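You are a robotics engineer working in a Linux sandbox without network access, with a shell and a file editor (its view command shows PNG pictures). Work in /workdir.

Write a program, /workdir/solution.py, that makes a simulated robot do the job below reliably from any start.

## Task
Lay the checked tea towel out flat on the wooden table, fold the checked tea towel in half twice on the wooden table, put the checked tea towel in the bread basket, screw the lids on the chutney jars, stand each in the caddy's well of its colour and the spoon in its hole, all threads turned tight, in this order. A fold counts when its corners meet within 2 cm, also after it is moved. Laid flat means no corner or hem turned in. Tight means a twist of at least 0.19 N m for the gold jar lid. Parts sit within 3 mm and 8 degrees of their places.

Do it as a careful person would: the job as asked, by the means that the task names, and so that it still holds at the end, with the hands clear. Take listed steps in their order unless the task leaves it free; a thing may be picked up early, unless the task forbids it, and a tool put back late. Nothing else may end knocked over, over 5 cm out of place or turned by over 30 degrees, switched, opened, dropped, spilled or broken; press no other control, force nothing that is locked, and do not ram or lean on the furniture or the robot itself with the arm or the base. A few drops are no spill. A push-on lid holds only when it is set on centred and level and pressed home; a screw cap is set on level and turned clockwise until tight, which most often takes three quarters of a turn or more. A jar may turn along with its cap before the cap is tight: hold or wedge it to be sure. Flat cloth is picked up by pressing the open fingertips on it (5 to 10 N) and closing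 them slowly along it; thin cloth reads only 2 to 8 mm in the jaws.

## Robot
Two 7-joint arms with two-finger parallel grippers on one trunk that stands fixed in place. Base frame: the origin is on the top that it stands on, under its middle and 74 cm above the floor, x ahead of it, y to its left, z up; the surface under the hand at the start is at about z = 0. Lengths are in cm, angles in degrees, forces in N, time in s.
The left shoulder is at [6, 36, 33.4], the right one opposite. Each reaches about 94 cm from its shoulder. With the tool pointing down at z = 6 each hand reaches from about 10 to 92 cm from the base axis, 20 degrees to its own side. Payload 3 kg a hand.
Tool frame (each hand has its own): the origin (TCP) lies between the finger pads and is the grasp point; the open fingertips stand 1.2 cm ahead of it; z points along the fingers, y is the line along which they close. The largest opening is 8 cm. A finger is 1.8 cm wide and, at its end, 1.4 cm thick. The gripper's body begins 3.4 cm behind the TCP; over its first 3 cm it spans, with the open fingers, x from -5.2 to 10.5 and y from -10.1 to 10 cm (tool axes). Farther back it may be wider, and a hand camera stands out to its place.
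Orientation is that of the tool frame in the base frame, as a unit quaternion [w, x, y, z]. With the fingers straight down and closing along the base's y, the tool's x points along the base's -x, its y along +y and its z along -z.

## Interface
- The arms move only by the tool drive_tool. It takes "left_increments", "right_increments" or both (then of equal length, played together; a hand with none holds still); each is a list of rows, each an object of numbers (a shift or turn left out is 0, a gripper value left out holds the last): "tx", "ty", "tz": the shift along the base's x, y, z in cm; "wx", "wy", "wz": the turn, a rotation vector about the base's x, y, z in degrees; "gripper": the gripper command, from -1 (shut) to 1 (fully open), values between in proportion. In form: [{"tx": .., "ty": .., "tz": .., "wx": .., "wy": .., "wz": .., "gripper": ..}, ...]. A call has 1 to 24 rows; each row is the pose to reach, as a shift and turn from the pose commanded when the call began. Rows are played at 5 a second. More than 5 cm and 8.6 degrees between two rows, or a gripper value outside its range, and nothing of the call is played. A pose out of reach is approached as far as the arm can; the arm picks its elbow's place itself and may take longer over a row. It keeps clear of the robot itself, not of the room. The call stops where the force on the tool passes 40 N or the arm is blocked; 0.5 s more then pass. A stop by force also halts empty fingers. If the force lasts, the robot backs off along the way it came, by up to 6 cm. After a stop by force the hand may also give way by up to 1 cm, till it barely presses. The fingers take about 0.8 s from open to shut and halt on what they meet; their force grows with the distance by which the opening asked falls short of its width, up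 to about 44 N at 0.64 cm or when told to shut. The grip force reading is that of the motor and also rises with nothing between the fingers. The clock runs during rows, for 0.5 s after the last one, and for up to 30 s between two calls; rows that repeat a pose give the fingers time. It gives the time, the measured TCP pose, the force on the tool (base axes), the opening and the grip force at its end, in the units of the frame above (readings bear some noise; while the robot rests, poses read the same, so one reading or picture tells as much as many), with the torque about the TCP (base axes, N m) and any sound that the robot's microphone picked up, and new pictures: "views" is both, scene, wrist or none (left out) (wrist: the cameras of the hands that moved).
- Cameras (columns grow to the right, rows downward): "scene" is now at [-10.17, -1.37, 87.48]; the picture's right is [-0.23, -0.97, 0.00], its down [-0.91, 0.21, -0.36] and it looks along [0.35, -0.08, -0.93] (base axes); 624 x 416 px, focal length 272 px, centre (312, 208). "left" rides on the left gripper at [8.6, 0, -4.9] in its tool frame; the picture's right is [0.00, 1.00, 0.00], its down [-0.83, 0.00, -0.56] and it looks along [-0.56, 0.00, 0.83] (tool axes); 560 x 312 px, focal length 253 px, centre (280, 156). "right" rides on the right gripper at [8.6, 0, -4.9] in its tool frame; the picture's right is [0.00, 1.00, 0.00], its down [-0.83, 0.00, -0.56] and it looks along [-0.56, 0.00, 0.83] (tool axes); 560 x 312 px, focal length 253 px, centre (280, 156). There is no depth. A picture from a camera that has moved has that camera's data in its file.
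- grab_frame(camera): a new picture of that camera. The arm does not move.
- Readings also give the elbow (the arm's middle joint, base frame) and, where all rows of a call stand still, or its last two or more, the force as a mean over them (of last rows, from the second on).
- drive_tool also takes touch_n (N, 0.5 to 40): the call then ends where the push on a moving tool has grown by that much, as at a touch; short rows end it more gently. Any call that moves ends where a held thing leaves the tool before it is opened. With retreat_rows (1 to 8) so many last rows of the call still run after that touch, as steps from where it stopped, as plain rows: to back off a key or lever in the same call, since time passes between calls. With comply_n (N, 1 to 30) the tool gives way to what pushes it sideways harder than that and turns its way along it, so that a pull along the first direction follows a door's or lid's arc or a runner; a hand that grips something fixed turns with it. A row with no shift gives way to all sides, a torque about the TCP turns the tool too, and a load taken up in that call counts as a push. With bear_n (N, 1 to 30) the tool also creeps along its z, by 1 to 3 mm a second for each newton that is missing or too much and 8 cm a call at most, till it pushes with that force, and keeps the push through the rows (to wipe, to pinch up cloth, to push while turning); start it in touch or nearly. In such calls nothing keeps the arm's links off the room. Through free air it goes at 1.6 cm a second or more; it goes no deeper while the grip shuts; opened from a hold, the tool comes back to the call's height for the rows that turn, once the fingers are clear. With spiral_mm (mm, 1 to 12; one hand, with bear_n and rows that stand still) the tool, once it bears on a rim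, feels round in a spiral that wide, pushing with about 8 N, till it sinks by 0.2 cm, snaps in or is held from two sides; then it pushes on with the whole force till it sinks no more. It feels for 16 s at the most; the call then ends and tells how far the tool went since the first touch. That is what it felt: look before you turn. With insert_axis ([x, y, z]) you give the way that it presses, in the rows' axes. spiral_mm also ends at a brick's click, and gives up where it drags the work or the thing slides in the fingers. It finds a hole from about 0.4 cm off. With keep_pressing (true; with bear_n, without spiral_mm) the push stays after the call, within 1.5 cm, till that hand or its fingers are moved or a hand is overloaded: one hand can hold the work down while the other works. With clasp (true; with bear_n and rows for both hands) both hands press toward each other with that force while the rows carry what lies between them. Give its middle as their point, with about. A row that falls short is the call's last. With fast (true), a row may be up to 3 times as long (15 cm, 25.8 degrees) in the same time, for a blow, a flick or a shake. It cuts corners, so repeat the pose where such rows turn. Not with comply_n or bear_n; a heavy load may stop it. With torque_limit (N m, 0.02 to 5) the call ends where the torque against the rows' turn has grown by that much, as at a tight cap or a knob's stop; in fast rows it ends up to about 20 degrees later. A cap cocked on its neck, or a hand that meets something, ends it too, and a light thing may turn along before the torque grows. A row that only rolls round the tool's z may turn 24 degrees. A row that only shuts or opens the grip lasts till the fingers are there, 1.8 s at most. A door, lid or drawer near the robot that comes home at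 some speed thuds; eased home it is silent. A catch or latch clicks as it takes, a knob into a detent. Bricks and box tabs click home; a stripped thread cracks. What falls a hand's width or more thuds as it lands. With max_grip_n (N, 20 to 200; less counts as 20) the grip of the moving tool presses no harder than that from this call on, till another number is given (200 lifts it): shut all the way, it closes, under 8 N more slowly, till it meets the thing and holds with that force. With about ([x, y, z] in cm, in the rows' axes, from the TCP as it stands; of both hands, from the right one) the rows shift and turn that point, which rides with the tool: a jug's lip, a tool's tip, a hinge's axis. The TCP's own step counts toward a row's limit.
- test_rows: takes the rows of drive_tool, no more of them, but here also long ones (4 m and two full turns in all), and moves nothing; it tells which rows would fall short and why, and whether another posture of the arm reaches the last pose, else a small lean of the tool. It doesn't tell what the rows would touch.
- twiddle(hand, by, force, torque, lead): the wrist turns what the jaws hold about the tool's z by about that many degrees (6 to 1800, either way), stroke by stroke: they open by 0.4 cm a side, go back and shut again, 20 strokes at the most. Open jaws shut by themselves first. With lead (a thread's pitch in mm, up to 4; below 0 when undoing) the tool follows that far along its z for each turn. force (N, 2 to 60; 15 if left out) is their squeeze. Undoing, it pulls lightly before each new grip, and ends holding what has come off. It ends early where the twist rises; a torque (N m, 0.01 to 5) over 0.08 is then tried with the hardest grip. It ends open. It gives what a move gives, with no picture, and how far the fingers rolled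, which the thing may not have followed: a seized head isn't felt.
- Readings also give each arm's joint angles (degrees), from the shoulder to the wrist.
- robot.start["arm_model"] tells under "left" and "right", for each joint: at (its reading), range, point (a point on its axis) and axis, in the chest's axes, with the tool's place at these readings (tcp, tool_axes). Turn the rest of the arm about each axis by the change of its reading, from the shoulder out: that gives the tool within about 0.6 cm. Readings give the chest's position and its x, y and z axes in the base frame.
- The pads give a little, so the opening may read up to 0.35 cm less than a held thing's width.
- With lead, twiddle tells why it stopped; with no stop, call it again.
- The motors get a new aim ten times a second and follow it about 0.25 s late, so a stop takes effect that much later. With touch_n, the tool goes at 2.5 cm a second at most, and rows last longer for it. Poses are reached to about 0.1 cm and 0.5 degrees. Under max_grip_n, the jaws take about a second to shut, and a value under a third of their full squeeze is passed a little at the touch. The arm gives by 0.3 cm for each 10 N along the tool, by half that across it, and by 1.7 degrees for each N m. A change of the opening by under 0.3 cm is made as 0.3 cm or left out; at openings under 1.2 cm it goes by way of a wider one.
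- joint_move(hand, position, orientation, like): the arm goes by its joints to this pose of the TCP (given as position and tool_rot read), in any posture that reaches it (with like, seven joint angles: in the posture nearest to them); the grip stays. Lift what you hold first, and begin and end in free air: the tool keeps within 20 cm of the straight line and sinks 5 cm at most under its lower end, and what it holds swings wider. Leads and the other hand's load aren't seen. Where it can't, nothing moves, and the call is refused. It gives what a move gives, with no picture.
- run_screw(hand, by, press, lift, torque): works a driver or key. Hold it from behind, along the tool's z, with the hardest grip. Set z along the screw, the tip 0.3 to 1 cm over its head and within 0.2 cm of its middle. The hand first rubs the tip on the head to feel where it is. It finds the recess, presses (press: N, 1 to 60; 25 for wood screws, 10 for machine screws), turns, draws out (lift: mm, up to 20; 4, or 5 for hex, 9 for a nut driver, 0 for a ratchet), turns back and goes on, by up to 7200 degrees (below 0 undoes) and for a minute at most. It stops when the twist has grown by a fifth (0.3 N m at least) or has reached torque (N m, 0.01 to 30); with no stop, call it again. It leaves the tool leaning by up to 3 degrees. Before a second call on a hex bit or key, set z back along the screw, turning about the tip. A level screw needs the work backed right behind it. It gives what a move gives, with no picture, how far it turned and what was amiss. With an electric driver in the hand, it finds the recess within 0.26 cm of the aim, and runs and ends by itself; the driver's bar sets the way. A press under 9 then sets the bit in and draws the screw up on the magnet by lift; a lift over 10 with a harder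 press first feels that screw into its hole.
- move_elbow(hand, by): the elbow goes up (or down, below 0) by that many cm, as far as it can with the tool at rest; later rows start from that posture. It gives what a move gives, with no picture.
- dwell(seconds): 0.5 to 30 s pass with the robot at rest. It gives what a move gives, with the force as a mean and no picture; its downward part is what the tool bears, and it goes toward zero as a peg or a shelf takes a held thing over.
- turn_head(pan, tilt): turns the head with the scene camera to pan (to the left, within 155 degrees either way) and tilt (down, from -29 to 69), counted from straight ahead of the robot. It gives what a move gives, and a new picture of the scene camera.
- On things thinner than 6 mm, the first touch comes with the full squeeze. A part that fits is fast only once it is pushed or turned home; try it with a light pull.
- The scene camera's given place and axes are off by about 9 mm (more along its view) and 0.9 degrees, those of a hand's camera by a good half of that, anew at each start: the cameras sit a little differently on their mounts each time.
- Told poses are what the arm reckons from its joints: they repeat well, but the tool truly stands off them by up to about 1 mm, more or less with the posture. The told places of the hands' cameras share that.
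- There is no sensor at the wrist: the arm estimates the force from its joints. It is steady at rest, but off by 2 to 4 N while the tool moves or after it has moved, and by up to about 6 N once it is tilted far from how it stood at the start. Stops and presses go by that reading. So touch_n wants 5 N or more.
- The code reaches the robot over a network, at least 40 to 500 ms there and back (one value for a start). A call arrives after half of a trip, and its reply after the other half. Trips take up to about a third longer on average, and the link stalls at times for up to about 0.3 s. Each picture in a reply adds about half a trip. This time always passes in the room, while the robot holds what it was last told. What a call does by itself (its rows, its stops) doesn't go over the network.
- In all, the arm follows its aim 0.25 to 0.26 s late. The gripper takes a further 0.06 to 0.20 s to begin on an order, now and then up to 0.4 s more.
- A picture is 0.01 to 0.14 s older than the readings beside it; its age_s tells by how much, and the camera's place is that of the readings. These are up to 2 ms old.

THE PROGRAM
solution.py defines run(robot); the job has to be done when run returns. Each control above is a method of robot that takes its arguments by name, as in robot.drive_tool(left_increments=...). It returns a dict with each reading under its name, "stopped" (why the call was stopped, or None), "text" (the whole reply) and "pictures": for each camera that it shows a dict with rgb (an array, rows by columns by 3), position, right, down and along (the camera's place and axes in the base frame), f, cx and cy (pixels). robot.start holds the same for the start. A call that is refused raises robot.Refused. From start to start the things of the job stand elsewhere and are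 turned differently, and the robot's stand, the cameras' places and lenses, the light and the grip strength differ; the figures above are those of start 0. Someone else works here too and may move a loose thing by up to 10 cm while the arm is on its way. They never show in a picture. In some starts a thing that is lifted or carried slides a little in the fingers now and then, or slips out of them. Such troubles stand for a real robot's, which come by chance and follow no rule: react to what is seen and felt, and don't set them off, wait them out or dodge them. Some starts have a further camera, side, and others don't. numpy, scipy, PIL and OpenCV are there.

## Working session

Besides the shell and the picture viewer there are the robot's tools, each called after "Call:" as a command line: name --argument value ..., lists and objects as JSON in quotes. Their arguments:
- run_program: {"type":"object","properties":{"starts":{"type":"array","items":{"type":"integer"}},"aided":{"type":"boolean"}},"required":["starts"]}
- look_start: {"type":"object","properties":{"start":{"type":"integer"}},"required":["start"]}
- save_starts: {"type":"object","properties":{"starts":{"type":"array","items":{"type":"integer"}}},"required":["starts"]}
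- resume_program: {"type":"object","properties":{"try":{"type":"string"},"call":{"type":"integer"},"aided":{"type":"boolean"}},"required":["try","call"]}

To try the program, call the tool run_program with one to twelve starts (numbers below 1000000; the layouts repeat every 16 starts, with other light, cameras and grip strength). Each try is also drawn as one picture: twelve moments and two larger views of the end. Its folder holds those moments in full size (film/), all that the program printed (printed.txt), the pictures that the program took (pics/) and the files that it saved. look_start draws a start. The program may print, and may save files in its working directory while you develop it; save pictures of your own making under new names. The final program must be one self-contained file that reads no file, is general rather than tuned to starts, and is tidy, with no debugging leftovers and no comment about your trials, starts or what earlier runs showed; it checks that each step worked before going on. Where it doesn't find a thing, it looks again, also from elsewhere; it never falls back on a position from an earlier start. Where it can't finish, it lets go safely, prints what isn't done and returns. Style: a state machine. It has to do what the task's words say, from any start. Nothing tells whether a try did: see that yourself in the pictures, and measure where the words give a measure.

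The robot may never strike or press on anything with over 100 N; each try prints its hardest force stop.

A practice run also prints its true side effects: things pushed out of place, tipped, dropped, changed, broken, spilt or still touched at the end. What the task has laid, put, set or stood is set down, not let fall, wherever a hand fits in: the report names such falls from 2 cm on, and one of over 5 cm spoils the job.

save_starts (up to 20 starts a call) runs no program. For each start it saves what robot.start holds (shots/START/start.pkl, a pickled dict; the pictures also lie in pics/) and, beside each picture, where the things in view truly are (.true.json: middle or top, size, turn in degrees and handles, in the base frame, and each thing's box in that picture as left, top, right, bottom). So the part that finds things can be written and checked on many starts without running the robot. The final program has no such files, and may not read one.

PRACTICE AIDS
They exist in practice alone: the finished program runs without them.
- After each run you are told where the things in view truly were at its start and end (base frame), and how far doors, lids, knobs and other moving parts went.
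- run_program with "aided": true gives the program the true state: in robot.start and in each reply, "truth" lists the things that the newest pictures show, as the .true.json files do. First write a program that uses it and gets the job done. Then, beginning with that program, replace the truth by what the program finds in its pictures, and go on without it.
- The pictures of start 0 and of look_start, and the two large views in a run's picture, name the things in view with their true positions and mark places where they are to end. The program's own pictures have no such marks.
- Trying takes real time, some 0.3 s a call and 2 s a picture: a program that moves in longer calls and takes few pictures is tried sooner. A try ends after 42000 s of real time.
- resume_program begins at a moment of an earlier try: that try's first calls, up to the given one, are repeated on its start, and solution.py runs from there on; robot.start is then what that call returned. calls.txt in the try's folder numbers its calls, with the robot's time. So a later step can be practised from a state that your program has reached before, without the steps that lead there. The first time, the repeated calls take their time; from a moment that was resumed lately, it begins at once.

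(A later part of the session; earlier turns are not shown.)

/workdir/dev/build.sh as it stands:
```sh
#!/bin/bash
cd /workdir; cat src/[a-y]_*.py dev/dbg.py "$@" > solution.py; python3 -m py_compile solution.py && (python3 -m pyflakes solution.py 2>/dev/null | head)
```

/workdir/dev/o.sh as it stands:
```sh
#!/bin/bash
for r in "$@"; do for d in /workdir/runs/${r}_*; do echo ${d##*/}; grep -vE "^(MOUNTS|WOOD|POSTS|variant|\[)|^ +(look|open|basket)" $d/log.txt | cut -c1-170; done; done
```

```bash
cd /workdir && dev/o.sh 157 158 | grep -E "start|bent|given|down|free|strok|^ t|STOP|SETB"
```

```text
157_start29
   bent c2 [55.8 51.5  1.6] 3:(0.6,-0.1,0.2) 0:(0.0,-0.1,1.1) 1:(-0.1,-0.3,1.0) SPREAD 1.10 mid [48.6, 43.5, 0.5] w 0.78 2.71 call 260
   given c2 [ 38.2 -14.8  29.9] 3:(-0.5,-0.8,0.6) 0:(-1.4,0.0,0.9) 1:(-2.5,-0.6,-0.2) SPREAD 2.58 mid [37.9, -15.5, 18.5] w 3.04 0.55 call 277
   free c2 [ 11.2 -65.1   3. ] 3:(-0.7,-0.5,-0.7) 0:(-1.6,0.0,-0.7) 1:(-1.2,0.4,-2.4) SPREAD 2.71 mid [20.7, -60.2, 1.4] w 3.04 3.04 call 285
   stroked c2 [  9.7 -66.5   1.8] 3:(-0.3,-0.2,-0.9) 0:(-1.2,0.3,-1.1) 1:(-0.7,1.5,-1.2) SPREAD 2.04 mid [19.5, -60.7, 1.3] w 3.04 0.00 call 291
158_start29
   bent c2 [55.7 50.7  2.1] 3:(0.7,-0.1,0.2) 0:(0.2,-0.3,1.0) 1:(0.0,-0.4,1.0) SPREAD 1.10 mid [48.6, 43.4, 0.6] w 0.65 2.71 call 260
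   given c2 [ 38.3 -14.7  29.8] 3:(-0.5,-0.9,0.6) 0:(-1.6,-0.3,1.0) 1:(-2.5,-0.8,-0.2) SPREAD 2.63 mid [38.0, -15.5, 18.4] w 3.04 0.55 call 277
   free c2 [ 11.5 -65.1   1.9] 3:(-0.6,-0.6,-0.7) 0:(-1.7,-0.4,-0.8) 1:(-1.8,-0.1,-1.3) SPREAD 2.22 mid [20.9, -59.9, 1.3] w 3.04 3.04 call 285
   stroked c2 [ 11.4 -65.2   1.8] 3:(-0.5,-0.6,-0.7) 0:(-1.6,-0.3,-0.7) 1:(-1.6,-0.1,-1.2) SPREAD 2.00 mid [20.9, -59.9, 1.3] w 3.04 0.00 call 291
```

```bash
cd /workdir && ls && wc -l src/* dev/*.py dev/*.sh && cat dev/fb.sh dev/full.py dev/rb.sh dev/o.sh
```

```text
__pycache__
dev
old
pics
runs
shots
solution.py
src
start0
summ.py
   192 src/a_base.py
    97 src/b_view.py
   202 src/c_parts.py
   183 src/d_towel.py
    36 src/e_basket.py
   186 src/f_robot.py
   544 src/g_towel.py
   397 src/h_jars.py
    38 src/z_main.py
     6 dev/c1.py
     8 dev/cam.py
    58 dev/clib.py
    25 dev/data.py
    44 dev/dbg.py
    15 dev/drag.py
    11 dev/e1.py
    25 dev/e2.py
    14 dev/e3.py
     5 dev/env.py
    22 dev/f2.py
     8 dev/f2pics.py
    84 dev/f3.py
    10 dev/f4.py
    55 dev/f5.py
    12 dev/f6.py
    15 dev/f7.py
    89 dev/f8.py
     6 dev/f9.py
    23 dev/first.py
    11 dev/flib.py
    23 dev/fold.py
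    76 dev/full.py
   144 dev/g1.py
    15 dev/g2.py
   109 dev/j1.py
    15 dev/j2.py
    23 dev/j3.py
    34 dev/kin.py
    17 dev/leaf.py
   113 dev/lib0.py
    10 dev/m2.py
    11 dev/mont.py
     7 dev/montr.py
    10 dev/mv.py
     3 dev/r1.py
    20 dev/r2.py
    42 dev/r3.py
     5 dev/r4.py
     6 dev/r5.py
    18 dev/reach.py
    13 dev/seq.py
    12 dev/shelf.py
    13 dev/side.py
     8 dev/spy.py
    16 dev/t1.py
    16 dev/t10.py
    30 dev/t11.py
    17 dev/t11lib.py
     9 dev/t12.py
    22 dev/t13.py
    18 dev/t14.py
    24 dev/t15.py
    26 dev/t16.py
    24 dev/t17.py
    31 dev/t18.py
    11 dev/t19.py
    18 dev/t2.py
     8 dev/t20.py
    12 dev/t21.py
    26 dev/t22.py
     8 dev/t22lib.py
    13 dev/t23.py
    14 dev/t24.py
    14 dev/t25.py
    16 dev/t26.py
    22 dev/t27.py
    30 dev/t28.py
    21 dev/t29.py
    21 dev/t3.py
    30 dev/t4.py
    15 dev/t5.py
    32 dev/t6.py
    16 dev/t7.py
    13 dev/t8.py
    31 dev/t9.py
    39 dev/tp.py
    32 dev/trail.py
    15 dev/v1.py
    30 dev/v10.py
    27 dev/v2.py
    16 dev/v3.py
    23 dev/v4.py
    15 dev/v5.py
    24 dev/v6.py
    17 dev/v7.py
     8 dev/v8.py
    28 dev/v9.py
    11 dev/x1.py
     8 dev/zoom.py
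     2 dev/build.sh
     2 dev/fb.sh
     2 dev/l.sh
     4 dev/last.sh
     2 dev/lg.sh
     3 dev/ls.sh
     2 dev/o.sh
     2 dev/r.sh
     2 dev/rb.sh
  4086 total
#!/bin/bash
cd /workdir; dev/build.sh dev/clib.py dev/flib.py src/z_main.py dev/full.py "$@"
_run, _wt = run, work_through
def hook(cls, name, after=None):
    f = getattr(cls, name)
    def g(self, *a, **k):
        if name == 'survey' and time.time() - _T0 > LIMIT[0] * 60 and self.stage == CRUMPLED or time.time() - _T0 > LIMIT[1] * 60: raise SystemExit
        if name == 'take_spoon' and not LIMIT[2]: raise SystemExit
        log(name, getattr(self, 'colour', ''), self.worker.reading['time_s'], 'call', NCALL[0])
        try: r = f(self, *a, **k)
        except Setback as e: log('SETBACK', e); raise
        if after: after(self)
        return r
    g.__name__ = name; setattr(cls, name, g)
def after(cls, name, fn):
    f = getattr(cls, name)
    def g(self, *a, **k):
        r = f(self, *a, **k); fn(self, r, *a); return r
    g.__name__ = name; setattr(cls, name, g)
def hooks():
    instrument(None, None)
    for n in 'survey hang_from_corner stretch_diagonal spread_from_edge spread_from_side lay_flat smooth bring_back fold_once fold_again take_corners hand_over recover fetch'.split():
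        if hasattr(TowelWork, n): hook(TowelWork, n)
    hook(TowelWork, 'put_in_basket'); hook(TowelWork, 'check_basket', lambda T: log('   BASKET', T.basket.centre, T.basket.yaw, tw(), spreadc()))
    for n in 'take_spoon cap_jar screw_lid reseat_lid stand_jar stand_spoon check_result recover'.split(): hook(JarWork, n)
    after(Worker, 'scoop', lambda w, r, pins, *a: (log('   scoop', *['%s %s w%.2f' % (h[0], pins[h][:2], w.width(h)) for h in pins]), [w.view(h) for h in pins if VIEWS and len(pins) == 1]))
    _wo, _pg = TowelWork.wipe_open, Worker.play_grips
    def wo(T, fold, flap, layers):
        w = T.worker
        def pg(w, *a):
            r = _pg(w, *a)
            if 'out of reach' in w.reading['text']: log('   SHORT', w.reading['text'].split('\n')[-1][:150])
            if TRUTH and VIEWS: [w.view(h) for h in HANDS]; rel(fold, 'step')
            return r
        if TRUTH: w.call('grab_frame', camera='scene'); rel(fold, 'low flap %.2f' % flap)
        Worker.play_grips = pg
        try: _wo(T, fold, flap, layers)
        finally: Worker.play_grips = _pg
        if TRUTH: w.call('grab_frame', camera='scene'); rel(fold, 'wiped')
        LAST[:] = [fold]
    TowelWork.wipe_open = wo
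    after(TowelWork, 'stroke_down', lambda T, r, h, *a: (offs(T.worker, 'stroked', h) if h == 'right' else (T.worker.call('grab_frame', camera='scene'), rel(LAST[0], 'pressed'))) if TRUTH else 0)
    after(TowelWork, 'hand_over', lambda T, r: offs(T.worker, 'given', 'right') if TRUTH else 0)
    after(Worker, 'release', lambda w, r, h, *a: offs(w, 'free', 'right') if TRUTH and a == (3.0, 8.0) else 0)
    after(TowelWork, 'left_lying', lambda T, r, h, f: log('   left_lying', h, r) if r else 0)
    after(TowelWork, 'far_edge', lambda T, r, g, *a: log('   far_edge', g, r[0] - g, '%.1f' % heading(r[1])))
    after(Worker, 'press_down', lambda w, r, t, o: log('   press', *['%s F%.1f dz%.2f r%.2f' % (h[0], w.force(h)[2], w.pose(h)[2] - t[h][2], w.pose(h)[5] - t[h][5]) for h in t]))
    after(Worker, 'shut_gently', lambda w, r, h, *a: offs(w, 'shut', h) if TRUTH else 0)
    _g = Worker.grip
    def grip(self, h, o, **k):
        _g(self, h, o, **k)
        if o == 0: log('   grip', h, self.width(h))
    Worker.grip = grip
    _fb = find_basket
    def fb(view, near, reach):
        r = _fb(view, near, reach); t = [x for x in true('basket') if 'centre' in x]
        log('   basket', r and (r.centre, r.yaw), t and (t[0]['centre'][:2], t[0]['yaw'] + 90)); return r
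    globals()['find_basket'] = fb
def rel(fold, tag):
    t = true('towel')
    if not t: return
    c = np.array(t[0]['own_corners']); E = np.array([fold.way, left_of(fold.way)]).T; q = (c[:, :2] - fold.origin) @ E
    log('  ', tag, *['%d:(%.1f,%.1f|%.1f)' % (i, *q[i], c[i, 2]) for i in range(4)], spreadc() if abs(fold.way[1]) > .7 else '')
LAST = []
VIEWS = False
LIMIT = (25, 60, True)
def work_through(work, state, *a):
    if isinstance(work, TowelWork):
        w = work.worker; log('MOUNTS', [l.mount.tolist() for l in w.lenses.values()]); log('WOOD', [l.wood.tolist() for l in w.lenses.values()]); log('POSTS', np.array(w.posts).tolist())
    return _wt(work, state, *a)
def run(robot):
    hooks()
    import traceback, sys; sys.stdout = _LOG
    try: _run(robot)
    except SystemExit: pass
    except Exception: log(traceback.format_exc()); builtins.print('CRASH', file=sys.__stdout__)
    finally:
        log('end call', NCALL[0], round(time.time() - _T0)); pickle.dump(TRUTH.get('all'), open('truth.pkl', 'wb'))
#!/bin/bash
cd /workdir; echo 0 > dev/variant.txt; dev/build.sh dev/clib.py dev/flib.py "$@" src/z_main.py dev/full.py dev/r5.py
#!/bin/bash
for r in "$@"; do for d in /workdir/runs/${r}_*; do echo ${d##*/}; grep -vE "^(MOUNTS|WOOD|POSTS|variant|\[)|^ +(look|open|basket)" $d/log.txt | cut -c1-170; done; done
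```

```bash
cd /workdir && cat src/g_towel.py
```

```text
# ---------------------------------------------------------------- the towel

CLEAR_AREA = vec(57.0, 29.2)  # the middle of the free part of the table that both hands reach
HANG_HEIGHT = 53.0
EDGE_INSET, EDGE_OPENING = 3.9, 4.5  # how far inside an edge the inner finger is set, and the jaws' opening
CRUMPLED, FLAT, HALVED, QUARTERED, IN_BASKET = range(5)
SIZE = {FLAT: (WIDTH, LENGTH), HALVED: (WIDTH / 2 + 0.5, LENGTH + 0.3), QUARTERED: (WIDTH / 2 + 0.6, LENGTH / 2 + 0.6)}
TOLERANCE = {FLAT: 1.6, HALVED: 2.2, QUARTERED: 2.2}  # how far the outline may stray before a stage counts as lost
LAYERS = {FLAT: 1, HALVED: 2, QUARTERED: 4}
PLACE = {FLAT: vec(43.7, 10.0), HALVED: vec(61.9, 12.9)}  # where the corner with the least room round it should lie
LEEWAY = {FLAT: vec(0.7, 0.9), HALVED: vec(0.7, 0.5)}
FLAP = 4.3  # how much cloth a fold takes into the jaws
TABLE_EDGE, OVERHANG = 50.4, 2.9  # the table's left edge, and how far cloth stands over it without drooping
GIVING, TAKING = pose((37, -14), 29, -60, 55), pose((37.89, -15.55), 26.71, -60, -65)
INTO_BASKET = [(23, 27, -45, -56, 0), (23, 24.5, -45, -56, 0), (18, 20, -45, -56, 10), (11.5, 13.5, -35, -48, 20),
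               (5, 8, -20, -32, 22), (1.5, 5.3, -8, -20, 19), (0, 4.4, -3, -15, 17)]  # way still to go, z, yaw, lean, roll


def abreast(span, stations):
    """Paths for both hands side by side along y, from stations (x, y of the middle, z, tilt toward +x, lean).

    The lean tips the right hand, and with it its camera, over the towel and away from what stands beside it.
    """
    return {"left": [pose((x, y + span / 2), z, -90, 0, tilt) for x, y, z, tilt, _ in stations],
            "right": [pose((x, y - span / 2), z, 90, -lean, -tilt) for x, y, z, tilt, lean in stations]}


def hanging_from(xy, z=HANG_HEIGHT):
    """The left hand's pose for holding the towel up over a place, leaning outward to keep the wrist low."""
    return pose(xy, z, heading(np.asarray(xy) - SHOULDER["left"]), 50 * z / HANG_HEIGHT)


def across_corner(corner, opening):
    """The grasp that closes across a corner's axis, with both fingers on the cloth."""
    return pose(corner.xy + (opening - 1.2) * toward(corner.inward), 0, corner.inward)


def along_edge(corner, side, offset=2.0):
    """The grasp that gathers an edge next to its corner; `side` is 1 for the corner's left edge, -1 for its right."""
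    along, inward = corner.inward + 45 * side, corner.inward - 45 * side
    return pose(corner.xy + offset * toward(along) + (EDGE_INSET - EDGE_OPENING / 2) * toward(inward), 0, along)


def near_grasp(hand, corner):
    """The grasp at this hand's end of an edge that faces the robot."""
    return along_edge(corner, 1 if hand == "right" else -1)


class FoldPlan(NamedTuple):
    """How one of the two folds is made."""
    length: float  # from the edge that is taken to the one that stays
    breadth: float
    holds: dict  # for each hand: how far left of the middle it holds, its lean, and a factor on its heights
    top: float  # the lift to this height draws the edge that stays within reach,
    far: float  # about so far from where the other one lay; the more cloth the jaws have taken, the nearer it comes
    swerve: float  # how far to the left the hands go as they lift
    loop: float  # how much more cloth the crease takes up than in a single layer
    drift: float  # how far to the right the upper half spreads as it is laid down


FOLD_PLANS = {
    FLAT: FoldPlan(WIDTH, LENGTH, {"left": (18.5, 0, 0.96), "right": (-17.5, -15, 1.0)}, 18.5, 20.1, 0.0, 0.0, 0.0),
    HALVED: FoldPlan(LENGTH, 15.45, {"left": (-6.4, 22, 1.0), "right": (6.2, 14, 1.0)}, 26.5, 21.1, 2.5, 0.6, 0.6)}


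class Fold:
    """Places the hands for a fold. Distances count from `origin` along `way`, toward the edge that stays."""

    def __init__(self, origin, way, plan):
        self.origin, self.way, self.holds = origin, way, plan.holds

    def point(self, along, left=0.0):
        return self.origin + np.multiply.outer(along, self.way) + np.multiply.outer(left, left_of(self.way))

    def pose(self, hand, along, z, aside=0.0):
        side, lean, factor = self.holds[hand]
        xy = self.point(along, side + aside)
        return pose(xy, factor * z, nearest_turn(heading(-side * left_of(self.way)), mid_yaw(hand, xy)), lean)

    def paths(self, stations):
        return {hand: [self.pose(hand, *station) for station in stations] for hand in HANDS}


class TowelWork:
    """States for the towel. Each one returns the state that follows.

    The towel is hung from one corner to find the opposite one, stretched between these two to bring
    out a third, and spread from a long edge. Both hands fold it, and the right one trails it into the basket.
    """

    def __init__(self, worker):
        self.worker = worker
        self.stage = CRUMPLED
        self.towel = None
        self.box = None
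        self.basket = None
        self.laid = False  # whether the towel lies as `lay_flat` left it
        overview = Towel(View(worker.reading["pictures"]["scene"], Lens()), vec(37, -20), 55, last_row=np.inf)
        self.place = overview.centre if overview.found else CLEAR_AREA  # where the towel was last seen

    def undone(self):
        return ["laying the towel flat", "folding the towel once", "folding the towel again",
                "putting the towel in the basket"][self.stage:]

    # ---- looking

    def look(self, hand, xy, height, reach=32.0):
        """The towel as seen from above a place."""
        yaws = [0.0] if norm(xy - CLEAR_AREA) < 1 else heading(xy - SHOULDER[hand]) + vec(0, -40, 40)
        self.worker.travel(hand, [view_pose(xy - height * math.tan(math.radians(27.5 + lean)) * toward(yaw), height, yaw, lean)
                                  for lean in (-18.5, -5, 10) for yaw in yaws], over=14.0)
        return Towel(self.worker.view(hand), xy, reach)

    def look_over(self, xy):
        """The towel as seen over a place by the hand on that side, with the other one out of the way."""
        if xy[1] < -34:
            self.worker.park("left")
            return Towel(self.worker.look_down("right", xy, 42, -26.0, over=22.0), xy)
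        self.worker.park("right")
        return self.look("left", CLEAR_AREA if norm(xy - CLEAR_AREA) < 12 else xy, 47 if xy[1] > 0 else 38)

    def find_towel(self):
        """Looks from one place after another till a picture shows all of the towel."""
        places = [self.place, CLEAR_AREA, vec(35, 0), vec(28, -22), vec(35, -55), vec(30, 30)]
        for _ in range(9):
            xy = places.pop(0)
            with contextlib.suppress(OutOfReach):
                towel = self.look_over(xy)
                if towel.found and towel.area > 60:
                    self.towel, self.place = towel, towel.centre
                    if towel.whole or norm(towel.centre - xy) < 3:
                        return towel
                    places.insert(0, towel.centre)
            places.append(xy)
        raise Setback("the towel is not to be seen")

    def look_at_basket(self):
        """Looks down from one place after another till the basket is seen from above; returns that view."""
        places = [vec(25, -55), vec(30, -75), vec(30, -30), vec(50, -70)]
        places = places if self.basket is None else [self.basket.centre] + places
        while places:
            xy = places.pop(0)
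            with contextlib.suppress(OutOfReach):
                view = self.worker.look_down("right", xy, 42, -26.0, over=22.0)
                self.basket = find_basket(view, xy, 22)
                if self.basket is not None:
                    return view
        raise Setback("the basket is not to be seen")

    def look_close(self, hand):
        """The towel as the hand sees it from over its grasp; it has to lie where it was seen before."""
        here = self.worker.pose(hand)[:2]
        towel = Towel(self.worker.view(hand), here, 16.0)
        if towel.found:
            expected = self.towel.rim[towel.grid.at(towel.in_sight, self.towel.rim) > 0.9]
            gaps = np.linalg.norm(expected[::3, None] - towel.outline[::3], axis=2).min(axis=1)
            if len(gaps) and np.percentile(gaps, 60) < 1.2:
                return towel
        raise Setback("the towel is no longer where it was")

    def confirm(self, hand, corner):
        """The same corner as the hand's camera sees it from close by."""
        return next((seen for seen in self.look_close(hand).corners() if norm(seen.xy - corner.xy) < 2.0), corner)

    def misfit(self, stage):
        """How far the towel's outline is from the rectangle that it makes at this stage."""
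        self.box, stray = self.towel.rectangle()
        size = vec(self.box.depth, self.box.breadth)
        return max(stray, *np.abs((np.sort(size) if stage == QUARTERED else size) - SIZE[stage]))

    def way_back(self):
        """The shift that brings the flat or halved towel to its place."""
        return PLACE[self.stage] - self.box.corners()[0 if self.stage == FLAT else 3]

    def near_edge(self):
        """The true corners of a long edge that faces the robot, one for each hand, or None."""
        for right, left in itertools.permutations(self.towel.corners(0.55), 2):
            along = heading(left.xy - right.xy)
            turns = (nearest_turn(right.inward - along + 45, 0), nearest_turn(left.inward - along + 135, 0))
            if LENGTH - 3.5 < norm(left.xy - right.xy) < LENGTH + 1 and abs(along - 90) < 30 and max(map(abs, turns)) < 33:
                return {"left": left, "right": right}
        return None

    def free_corner(self, hand):
        """A corner of the towel, or else one of its tips, that this hand can pinch; or None.

        Hung from a corner whose long edge is its right one, the towel later shows a long edge uppermost.
        """
        towel = self.towel
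        tips = [towel.tip(toward(heading(vec(55, 10) - towel.centre) + turn)) for turn in (0, 60, -60, 120, -120, 180)]
        return next((corner for corner in sorted(towel.corners(0.6), key=towel.long_side) + tips
                     if norm(corner.xy - SHOULDER[hand]) > 42 and self.placed(hand, across_corner(corner, 5.0)) is not None), None)

    # ---- handling

    def placed(self, hand, grasp):
        """The grasp within the wrist's range, leant and turned as little as keeps the hand clear; or None."""
        middle = mid_yaw(hand, grasp)
        yaws = np.clip(nearest_turn(grasp[3], middle) + vec(0, 15, -15, 30, -30), middle - YAW_RANGE, middle + YAW_RANGE)
        options = [pose(grasp, 1.3, yaw, lean) for yaw in yaws for lean in (0, -8, -15, -25)]
        return next((p for p in options if self.worker.is_free(p) and 33 < norm(p[:2] - SHOULDER[hand]) < 78), None)

    def hover(self, grasps, opening):
        """Brings the hands over their grasps; returns these as the hands can take them."""
        grasps = {hand: self.placed(hand, p) for hand, p in grasps.items()}
        if any(p is None for p in grasps.values()):
            raise Setback("there is no room for the hand at the towel")
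        for hand in sorted(grasps):
            self.worker.travel(hand, at_height(grasps[hand], 13), over=13, opening=opening)
        return grasps

    def pinch_corner(self, hand, corner):
        """Pinches a corner across its axis, a little wider and farther in after each miss."""
        for opening in (5.0, 5.5, 6.0):
            grasp = self.hover({hand: across_corner(corner, opening)}, opening)[hand]
            corner = self.confirm(hand, corner)
            if self.worker.pinch({hand: pose(across_corner(corner, opening), *grasp[2:])}, opening):
                return
        raise Setback("the towel's corner could not be pinched")

    def pinch_edges(self, corners, grasp_at):
        """Pinches next to these corners, given for each hand. A hand that misses tries again, wider."""
        grasps = self.hover({hand: grasp_at(hand, corner) for hand, corner in corners.items()}, EDGE_OPENING)
        grasps = {hand: pose(grasp_at(hand, self.confirm(hand, corners[hand])), *p[2:]) for hand, p in grasps.items()}
        for extra in (0.0, 0.5, 1.0):
            if self.worker.pinch(grasps, EDGE_OPENING + extra):
                return
            grasps = {hand: p for hand, p in grasps.items() if not self.worker.has_cloth(hand)}
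        raise Setback("the towel could not be pinched")

    def span(self):
        return norm(self.worker.pose("left")[:2] - self.worker.pose("right")[:2])

    def tauten(self, longest):
        """Draws the left hand away from the right till the cloth pulls; returns how far apart they end."""
        worker = self.worker
        left, right = worker.pose("left"), worker.pose("right")
        if not worker.move(left=pose((left[0], right[1] + longest), *left[2:]), step=0.4, opening=0, touch_n=6):
            worker.move(left=shifted(worker.pose("left"), (0, -1.0)), opening=0)
        worker.check_cloth(*HANDS)
        return self.span()

    def slide(self, xy, shift, layers, turn=0.0):
        """Presses the left hand's open fingertips on the towel here and draws it along."""
        worker = self.worker
        yaws = nearest_turn(heading(shift), mid_yaw("left", xy), 180) + vec(0, 30, -30, 60, -60, 90, -90)
        presses = [pose(xy, 0, yaw, 15 * math.cos(math.radians(yaw))) for yaw in yaws]
        presses = [at_height(p, contact_height(p, layers) - 0.3) for p in presses]
        press = next((p for p in presses if worker.is_free(p, 8.0) and worker.is_free(shifted(p, shift), 8.0)), None)
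        if press is None:
            raise Setback("there is no room for the hand at the towel")
        worker.travel("left", at_height(press, 3), over=12, opening=8.0)
        worker.move(left=press, step=0.3)
        count = min(MAX_ROWS, math.ceil(norm(shift) / 0.7))
        worker.play({"left": [dict(zip(ROW_KEYS, vec(*shift, 0, 0, 0, turn) * i / count)) for i in range(1, count + 1)]})
        worker.move(left=shifted(worker.pose("left"), -unit(shift), 10))
        self.place = self.place + shift

    def fold_over(self, way):
        """Takes the edge from which `way` points into the towel, and lays it on the opposite one."""
        worker, stage, plan = self.worker, self.stage, FOLD_PLANS[self.stage]
        half, swerve = plan.length / 2, plan.swerve
        fold = Fold(self.box.centre - half * way, way, plan)
        self.take_edge(fold)
        self.stage = CRUMPLED
        worker.carry(**fold.paths([(FLAP, 8, 0.3 * swerve), (2.5, 0.6 * plan.top, swerve), (2.0, plan.top, swerve)]), step=2.5)
        worker.carry(**fold.paths([(plan.far - half, plan.top - 4.0, swerve)]), step=2.0)
        edge, way = self.far_edge(fold.point(plan.far), way, plan.breadth)
        flap = FLAP + float(np.clip(0.8 * (fold.point(plan.far) - edge) @ fold.way, -1.5, 1.5))
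        fold, radius = Fold(edge + plan.drift * left_of(way), way, plan), half - flap - plan.loop
        arc = [(along * radius - half, FINGERTIP + up * radius) for along, up in ((0.12, 1.14), (0.43, 0.94), (0.78, 0.48))]
< truncated lines 274-280 >
...dge(self, fold):
        """Scoops up all layers next to both ends of the edge that is to be folded over."""
        worker, missing = self.worker, HANDS
        if not all(worker.is_free(fold.pose(hand, FLAP - 2.75, FINGERTIP)) for hand in HANDS):
            raise Setback("there is no room for the hands at the towel")
        for hand, z in zip(HANDS, (13, 8)):
            worker.travel(hand, fold.pose(hand, FLAP - 2.75, z), over=z + 2, opening=5.5)
        self.look_close("left")
        for _ in range(3):
            worker.scoop({hand: fold.pose(hand, FLAP, 0) for hand in missing}, -fold.way, 5.5, LAYERS[self.stage])
            missing = [hand for hand in missing if not worker.has_cloth(hand) or self.left_lying(hand, fold)]
            if not missing:
                return
        raise Setback("the pinch did not take all layers")

    def left_lying(self, hand, fold):
        """Tells whether cloth still lies on the table where this hand has scooped it up."""
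        view, (along, left) = self.worker.view(hand), np.meshgrid(np.linspace(1.0, 2.4, 6), np.linspace(-0.8, 0.8, 6))
        inside, outside = (woodiness(*view.tint(view.sample(fold.point(along - back, left + fold.holds[hand][0]), PLY)))
                           for back in (0, 4))
        return np.mean(inside < np.median(outside) - 0.12) > 0.25

    def far_edge(self, guess, way, breadth):
        """The middle of the edge that trails on the table, and the way toward it; each camera gives what is near it."""
        points = [np.empty((0, 2))]
        for hand in HANDS:
            towel = Towel(self.worker.view(hand), guess, breadth / 2 + 12, z=0.25, last_row=np.inf)
            if towel.found:
                points.append(towel.rim[np.abs((towel.rim - self.worker.pose(hand)[:2]) @ left_of(way)) < 19])
        return fit_end(np.concatenate(points), guess, way, breadth)

    def wipe_open(self, fold, flap, layers):
        """Lets go of a folded-over edge. The trailing finger catches its turned-back hem, lifts it over and presses it.

        A step gives that finger's place from where the cloth was pinned, its height over the cloth and the jaws' opening.
        """
        back_off = [(-0.9, 1.3, 2.0), (-1.5, 1.3, 4.0), (-2.0, 1.3, 6.0)] + [(-2.2, 1.3, 8.0)] * 4
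        stroke = [(-2.2, 0.6), (-2.2, 0.25), (-1.4, 0.2), (-0.6, 0.2), (0.2, 0.2), (0.9, 0.25), (1.6, 0.4), (2.3, 0.7),
                  (3.0, 0.95), (3.7, 0.9), (4.2, 0.6)] + [(FLAP, up) for up in (0.25, 0.0, -0.2, -0.28, 1.0, 3.0)]

        def at(hand, along, up, width):
            roll = np.interp(along, (0.2, 3.0), (4, 13))
            p = fold.pose(hand, along + np.interp(along, (0, FLAP), (-flap, -FLAP)) + width / 2, 0)
            slope = math.sin(math.radians(roll))
            z = contact_height(p, layers) + up + (width / 2 + 1.4) * slope
            return tipped(shifted(p, -FINGERTIP * slope * fold.way, z), fold.way, roll)

        for steps in (back_off, [(along, up, np.clip(6.3 - along, 2.7, 8.0)) for along, up in stroke]):
            self.worker.play_grips({hand: [self.worker.pose(hand)] + [at(hand, *step) for step in steps] for hand in HANDS},
                                   [step[2] for step in steps])
        self.worker.move(**{hand: shifted(self.worker.pose(hand), -3 * fold.way, 8) for hand in HANDS})

    def stroke_down(self, hand, press, stroke):
        """Strokes a corner flat with shut fingers, and presses it at the stroke's end; `press` is at the level under it."""
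        worker, press = self.worker, shifted(press, z=contact_height(press, LAYERS[self.stage]))
        worker.travel(hand, shifted(press, -stroke, 4), over=press[2] + 6, opening=0)
        worker.move(**{hand: [shifted(press, -stroke, 0.7), shifted(press, z=0.25)]}, step=1.0)
        worker.move(**{hand: [shifted(press, z=-0.25), shifted(press, z=0.4)]}, step=0.3)
        worker.lift(hand, 8)

    # ---- states

    def survey(self):
        """Looks at the towel and picks the step that brings it on from how it lies."""
        towel = self.find_towel()
        if self.stage == CRUMPLED or self.misfit(self.stage) > TOLERANCE[self.stage]:
            self.stage = FLAT if self.misfit(FLAT) < 1.0 and towel.evenness(self.box) > 0.78 else CRUMPLED
        if self.stage == QUARTERED:
            return self.take_corners
        if self.stage != CRUMPLED:
            if (np.abs(self.way_back()) > LEEWAY[self.stage]).any():
                return self.bring_back
            return self.fold_once if self.stage == FLAT else self.fold_again
        if self.laid and self.misfit(FLAT) < 5.5 and self.box.point(self.box.depth / 2, 0)[0] < 72:
            return self.smooth
        edge = self.near_edge()
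        if edge and not self.laid and all(self.placed(hand, near_grasp(hand, edge[hand])) is not None for hand in HANDS):
            return self.lay_flat
        return self.hang_from_corner

    def fetch(self):
        """Draws a towel that the left hand cannot reach toward the middle of the table."""
        worker = self.worker
        corner = self.free_corner("right")
        if corner is None:
            raise Setback("the towel lies out of reach")
        worker.park("left")
        self.pinch_corner("right", corner)
        held = worker.pose("right")
        worker.carry(right=[at_height(held, 14), pose((39, max(held[1], -30)), 16, 0), pose((41, 2), 4, 45)])
        worker.release(["right"])
        self.place = vec(38, -12)
        return self.survey

    def hang_from_corner(self):
        """Lifts the towel by one corner and trails it down, so that the opposite corner comes to lie at its end."""
        worker, towel = self.worker, self.towel
        corner = self.free_corner("left")
        if corner is None:
            return self.fetch
        worker.park("right")
        self.pinch_corner("left", corner)
        start, held = vec(42, -14), worker.pose("left")
        over = np.clip(towel.centre, (34, -24), (49, 36))
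        worker.carry(left=[at_height(held, 8), hanging_from((held[:2] + over) / 2, 26), hanging_from(over),
                           hanging_from((41, (over[1] + start[1]) / 2)), hanging_from(start)], step=4.0)
        self.place, self.laid = CLEAR_AREA, False
        worker.carry(left=[hanging_from((43, -8), 41), pose((47, 16), 27, -70, 20), pose((54, 51), 14, -90)], step=3.0)
        return self.stretch_diagonal

    def stretch_diagonal(self):
        """Takes the towel's end with the right hand and lays it down from its diagonal, the side corners trailing."""
        worker = self.worker
        self.towel = self.look("right", vec(49, 18), 32)
        if not self.towel.found:
            raise Setback("the towel's end is not to be seen")
        self.pinch_corner("right", self.towel.tip(vec(0, -1)))
        worker.carry(**abreast(32, [(48, 29, 18, 0, 0), (47, 24, 31, 0, 0)]))
        span = self.tauten(45)
        y = 8.0 + span / 2
        worker.carry(**abreast(span, [(56, y, 31, 25, 15), (71, y, 31, 55, 15)]), step=4.0)
        paths = abreast(span, [(71, y, 25, 55, 20), (65, y, 21, 40, 20), (55, y, 12, 15, 15), (45, y, 4.5, 0, 5)])
        paths["left"].append(pose((41, 47), 3, -90))
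        paths["right"].append(pose((40, 7), 3, 90))
        worker.carry(**paths, step=2.5)
        worker.release(["left"])
        return self.spread_from_edge

    def spread_from_edge(self):
        """Takes the other end of the long edge that the right hand holds, and spreads the towel from that edge.

        That edge has to lie uppermost, or the other half of the towel would hang over it.
        """
        worker = self.worker
        self.towel = towel = self.look("left", CLEAR_AREA, 47)
        held = worker.pose("right")[:2]
        corners = [corner for corner in towel.corners() if corner.xy[0] > held[0] + 8] if towel.found else []
        corner = max(corners, key=lambda corner: norm(corner.xy - held), default=None)
        if corner is None or not 28 < norm(corner.xy - held) < 40 or towel.skew(corner) > 5:
            worker.release(["right"])
            return self.survey
        self.pinch_edges({"left": corner}, lambda _, seen: shifted(along_edge(seen, -1, 1.3), yaw=180))

        def across(span, stations):
            return {"left": [pose((x, y + span / 2), z, 0, 0.3 * lean, -25) for x, y, z, lean in stations],
                    "right": [pose((x, y - span / 2), z, 90 + lean / 2, lean) for x, y, z, lean in stations]}

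        worker.carry(left=[at_height(worker.pose("left"), 8)], right=[pose((44, 10), 10, 90)])
        worker.carry(**across(29, [(48, 25, 22, 0), (44, 25, 35, -20)]))
        worker.carry(**across(self.tauten(32) - 1, [(39, 27.5, 35, -40), (39, 27.5, 34, -40)]))
        worker.call("dwell", seconds=2.0)  # from rest, a brisk start leaves the hem behind, so that it is not turned under
        worker.carry(left=[pose((48.5, 43), 26, 0, -12, -25), pose((57, 44), 18, 0, 5, -25), pose((64, 45), 9.5, 5, 15, -15),
                           pose((68, 45), 3.5, 10, 15)],
                     right=[pose((48.5, 12), 26, 70, -40), pose((55, 14), 17, 85, -30, -6), pose((61.5, 17), 9, 100, -18, -13),
                            pose((65, 18), 3.5, 115, -7, -20)], step=4.5)
        worker.release(HANDS)
        return self.survey

    def lay_flat(self):
        """Takes the clean near edge by both ends and lays the towel down toward the robot."""
        worker = self.worker
        self.pinch_edges(self.near_edge(), near_grasp)
        span, y = LENGTH - 4.2, CLEAR_AREA[1]
        worker.carry(**abreast(min(span, self.span()), [(47, y, 18, 0, 0), (52, y, 33, 15, 15)]), step=4.0)
        worker.carry(**abreast(span, [(73, y, 33, 55, 15)]), step=3.0)
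        worker.call("dwell", seconds=2.0)  # a hem that swings forward as it lands is turned under
        worker.carry(**abreast(span, [(73, y, 30.5, 55, 15), (69, y, 28, 50, 15), (65, y, 24.7, 40, 15)]), step=1.2)
        worker.carry(**abreast(span, [(57, y, 17, 20, 10), (46, y, 5, 0, 0), (42, y, 1.75, 0, 0)]), step=2.5)
        worker.play({hand: [{"tx": -w / 2, "gripper": gripper_value(w)} for w in (0, 1.25, 2.5, 2.5)] for hand in HANDS})
        worker.release(HANDS, 2.5)
        self.laid = True
        return self.survey

    def smooth(self):
        """Slides the towel by its far edge, which draws out what is tucked under at the near one."""
        self.slide(self.box.point(self.box.depth / 2 - 2.2, 0), 4.3 * self.box.ahead, 1)
        return self.survey

    def bring_back(self):
        """Slides the towel by its leading side to where the hands can work on it."""
        box, shift = self.box, self.way_back()
        shares = np.abs([unit(shift) @ box.ahead, unit(shift) @ box.left])
        room = (vec(box.depth, box.breadth) / 2 - np.maximum(3.5, 1.5 + 5.4 * shares[::-1])) / (shares + 1e-6)
        self.slide(box.centre + room.min() * unit(shift), shift, LAYERS[self.stage])
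        return self.survey

    def fold_once(self):
        """Lays the near edge on the far one."""
        self.fold_over(self.box.ahead)
        return self.survey

    def fold_again(self):
        """Lays the strip's right end on its left one. The hands lean apart to keep the wrists clear of each other."""
        self.worker.move(left=[pose((58, 36), 30, -90), pose((58, 34), 20, self.box.yaw - 180, 22)])
        self.fold_over(self.box.left)
        return self.survey

    def take_corners(self):
        """Slides the folded towel's open end over the table's edge, and lifts it by the faces of all four corners."""
        worker, box = self.worker, self.box
        corner, press = vec(56, TABLE_EDGE + OVERHANG), box.point(0, box.breadth / 2 - 5)
        self.slide(press, corner - (box.depth / 2, 5) - press, 4, -box.yaw)
        grasp = pose(corner - (1.9, 1.3), 0.9, 0, 15, -60)
        worker.move(left=[pose(grasp[:2] - (0, 2), 20), shifted(grasp, (0, 7), 10), shifted(grasp, (0, 5), 0.5)], opening=6.5)
        worker.move(left=shifted(grasp, z=-0.3), step=1.0, touch_n=8)
        worker.shut_gently("left", 0.3)
        self.stage = CRUMPLED
        worker.carry(left=[pose((54, 52), 4, 0, 20, -48), pose((53, 50), 11, 0, 30, -28), pose((51, 45), 19, 0, 43, -10),
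                           pose((50, 40), 27, 0, 50)], step=2.5)
        return self.hand_over

    def hand_over(self):
        """The right hand grips the towel just below the corners."""
        worker, outward = self.worker, toward(GIVING[3])
        self.look_at_basket()
        worker.travel("right", shifted(TAKING, 12 * outward, 5), over=34, opening=7.0)
        worker.carry(left=GIVING)
        self.place = GIVING[:2]
        worker.move(right=TAKING, step=1.5)
        worker.shut_gently("right")
        worker.grip("left", 3.0)
        worker.move(left=shifted(GIVING, -12 * outward, 8))
        worker.park("left")
        return self.put_in_basket

    def put_in_basket(self):
        """Lays the towel down along the basket's diagonal, lets go at the floor and strokes the corners flat."""
        worker, basket = self.worker, self.basket
        end, back = basket.point(-6.0, -4.2), toward(basket.yaw + 45)
        path = [pose(end + distance * back, z, basket.yaw + yaw, lean, roll) for distance, z, yaw, lean, roll in INTO_BASKET]
        worker.carry(right=path[0])
        worker.call("dwell", seconds=1.5)
        worker.view("right")
        self.place = basket.centre
        worker.carry(right=path[1:-1], step=2.0)
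        worker.move(right=path[-1], step=0.5, opening=0, touch_n=10)
        worker.release(["right"], 3.0, 8.0)
        self.stage = QUARTERED
        self.stroke_down("right", pose(basket.point(-8.3, -5.4), BASKET_FLOOR, basket.yaw - 20, -15), -4.2 * back)
        return self.check_basket

    def check_basket(self):
        towel = Towel(self.look_at_basket(), self.basket.centre, z=BASKET_FLOOR + 1.0)
        if towel.found:
            self.place = towel.centre
            local = (towel.outline - self.basket.centre) @ np.array([self.basket.ahead, self.basket.left]).T
            if (np.abs(local) < (BASKET_LENGTH / 2, BASKET_WIDTH / 2)).all():
                self.stage = IN_BASKET
                return None
        raise Setback("the towel does not lie inside the basket")

    def recover(self):
        """Lays down what the hands still hold, and gets them clear."""
        worker = self.worker
        holding = [hand for hand in HANDS if worker.has_cloth(hand) and worker.pose(hand)[2] > 10]
        for hand in HANDS:
            if hand not in holding:
                worker.release([hand])
                worker.park(hand)
        if holding:
            high = float(np.clip(max(worker.pose(hand)[2] for hand in holding), 12, 35))
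            paths = abreast(float(np.clip(self.span(), 20, 28)), [(46, 27, high, 0, 0), (53, 27, 3.5, 0, 0)])
            worker.move(**{hand: paths[hand] for hand in holding}, step=3.0)
            self.place = CLEAR_AREA
            worker.release(holding)
```

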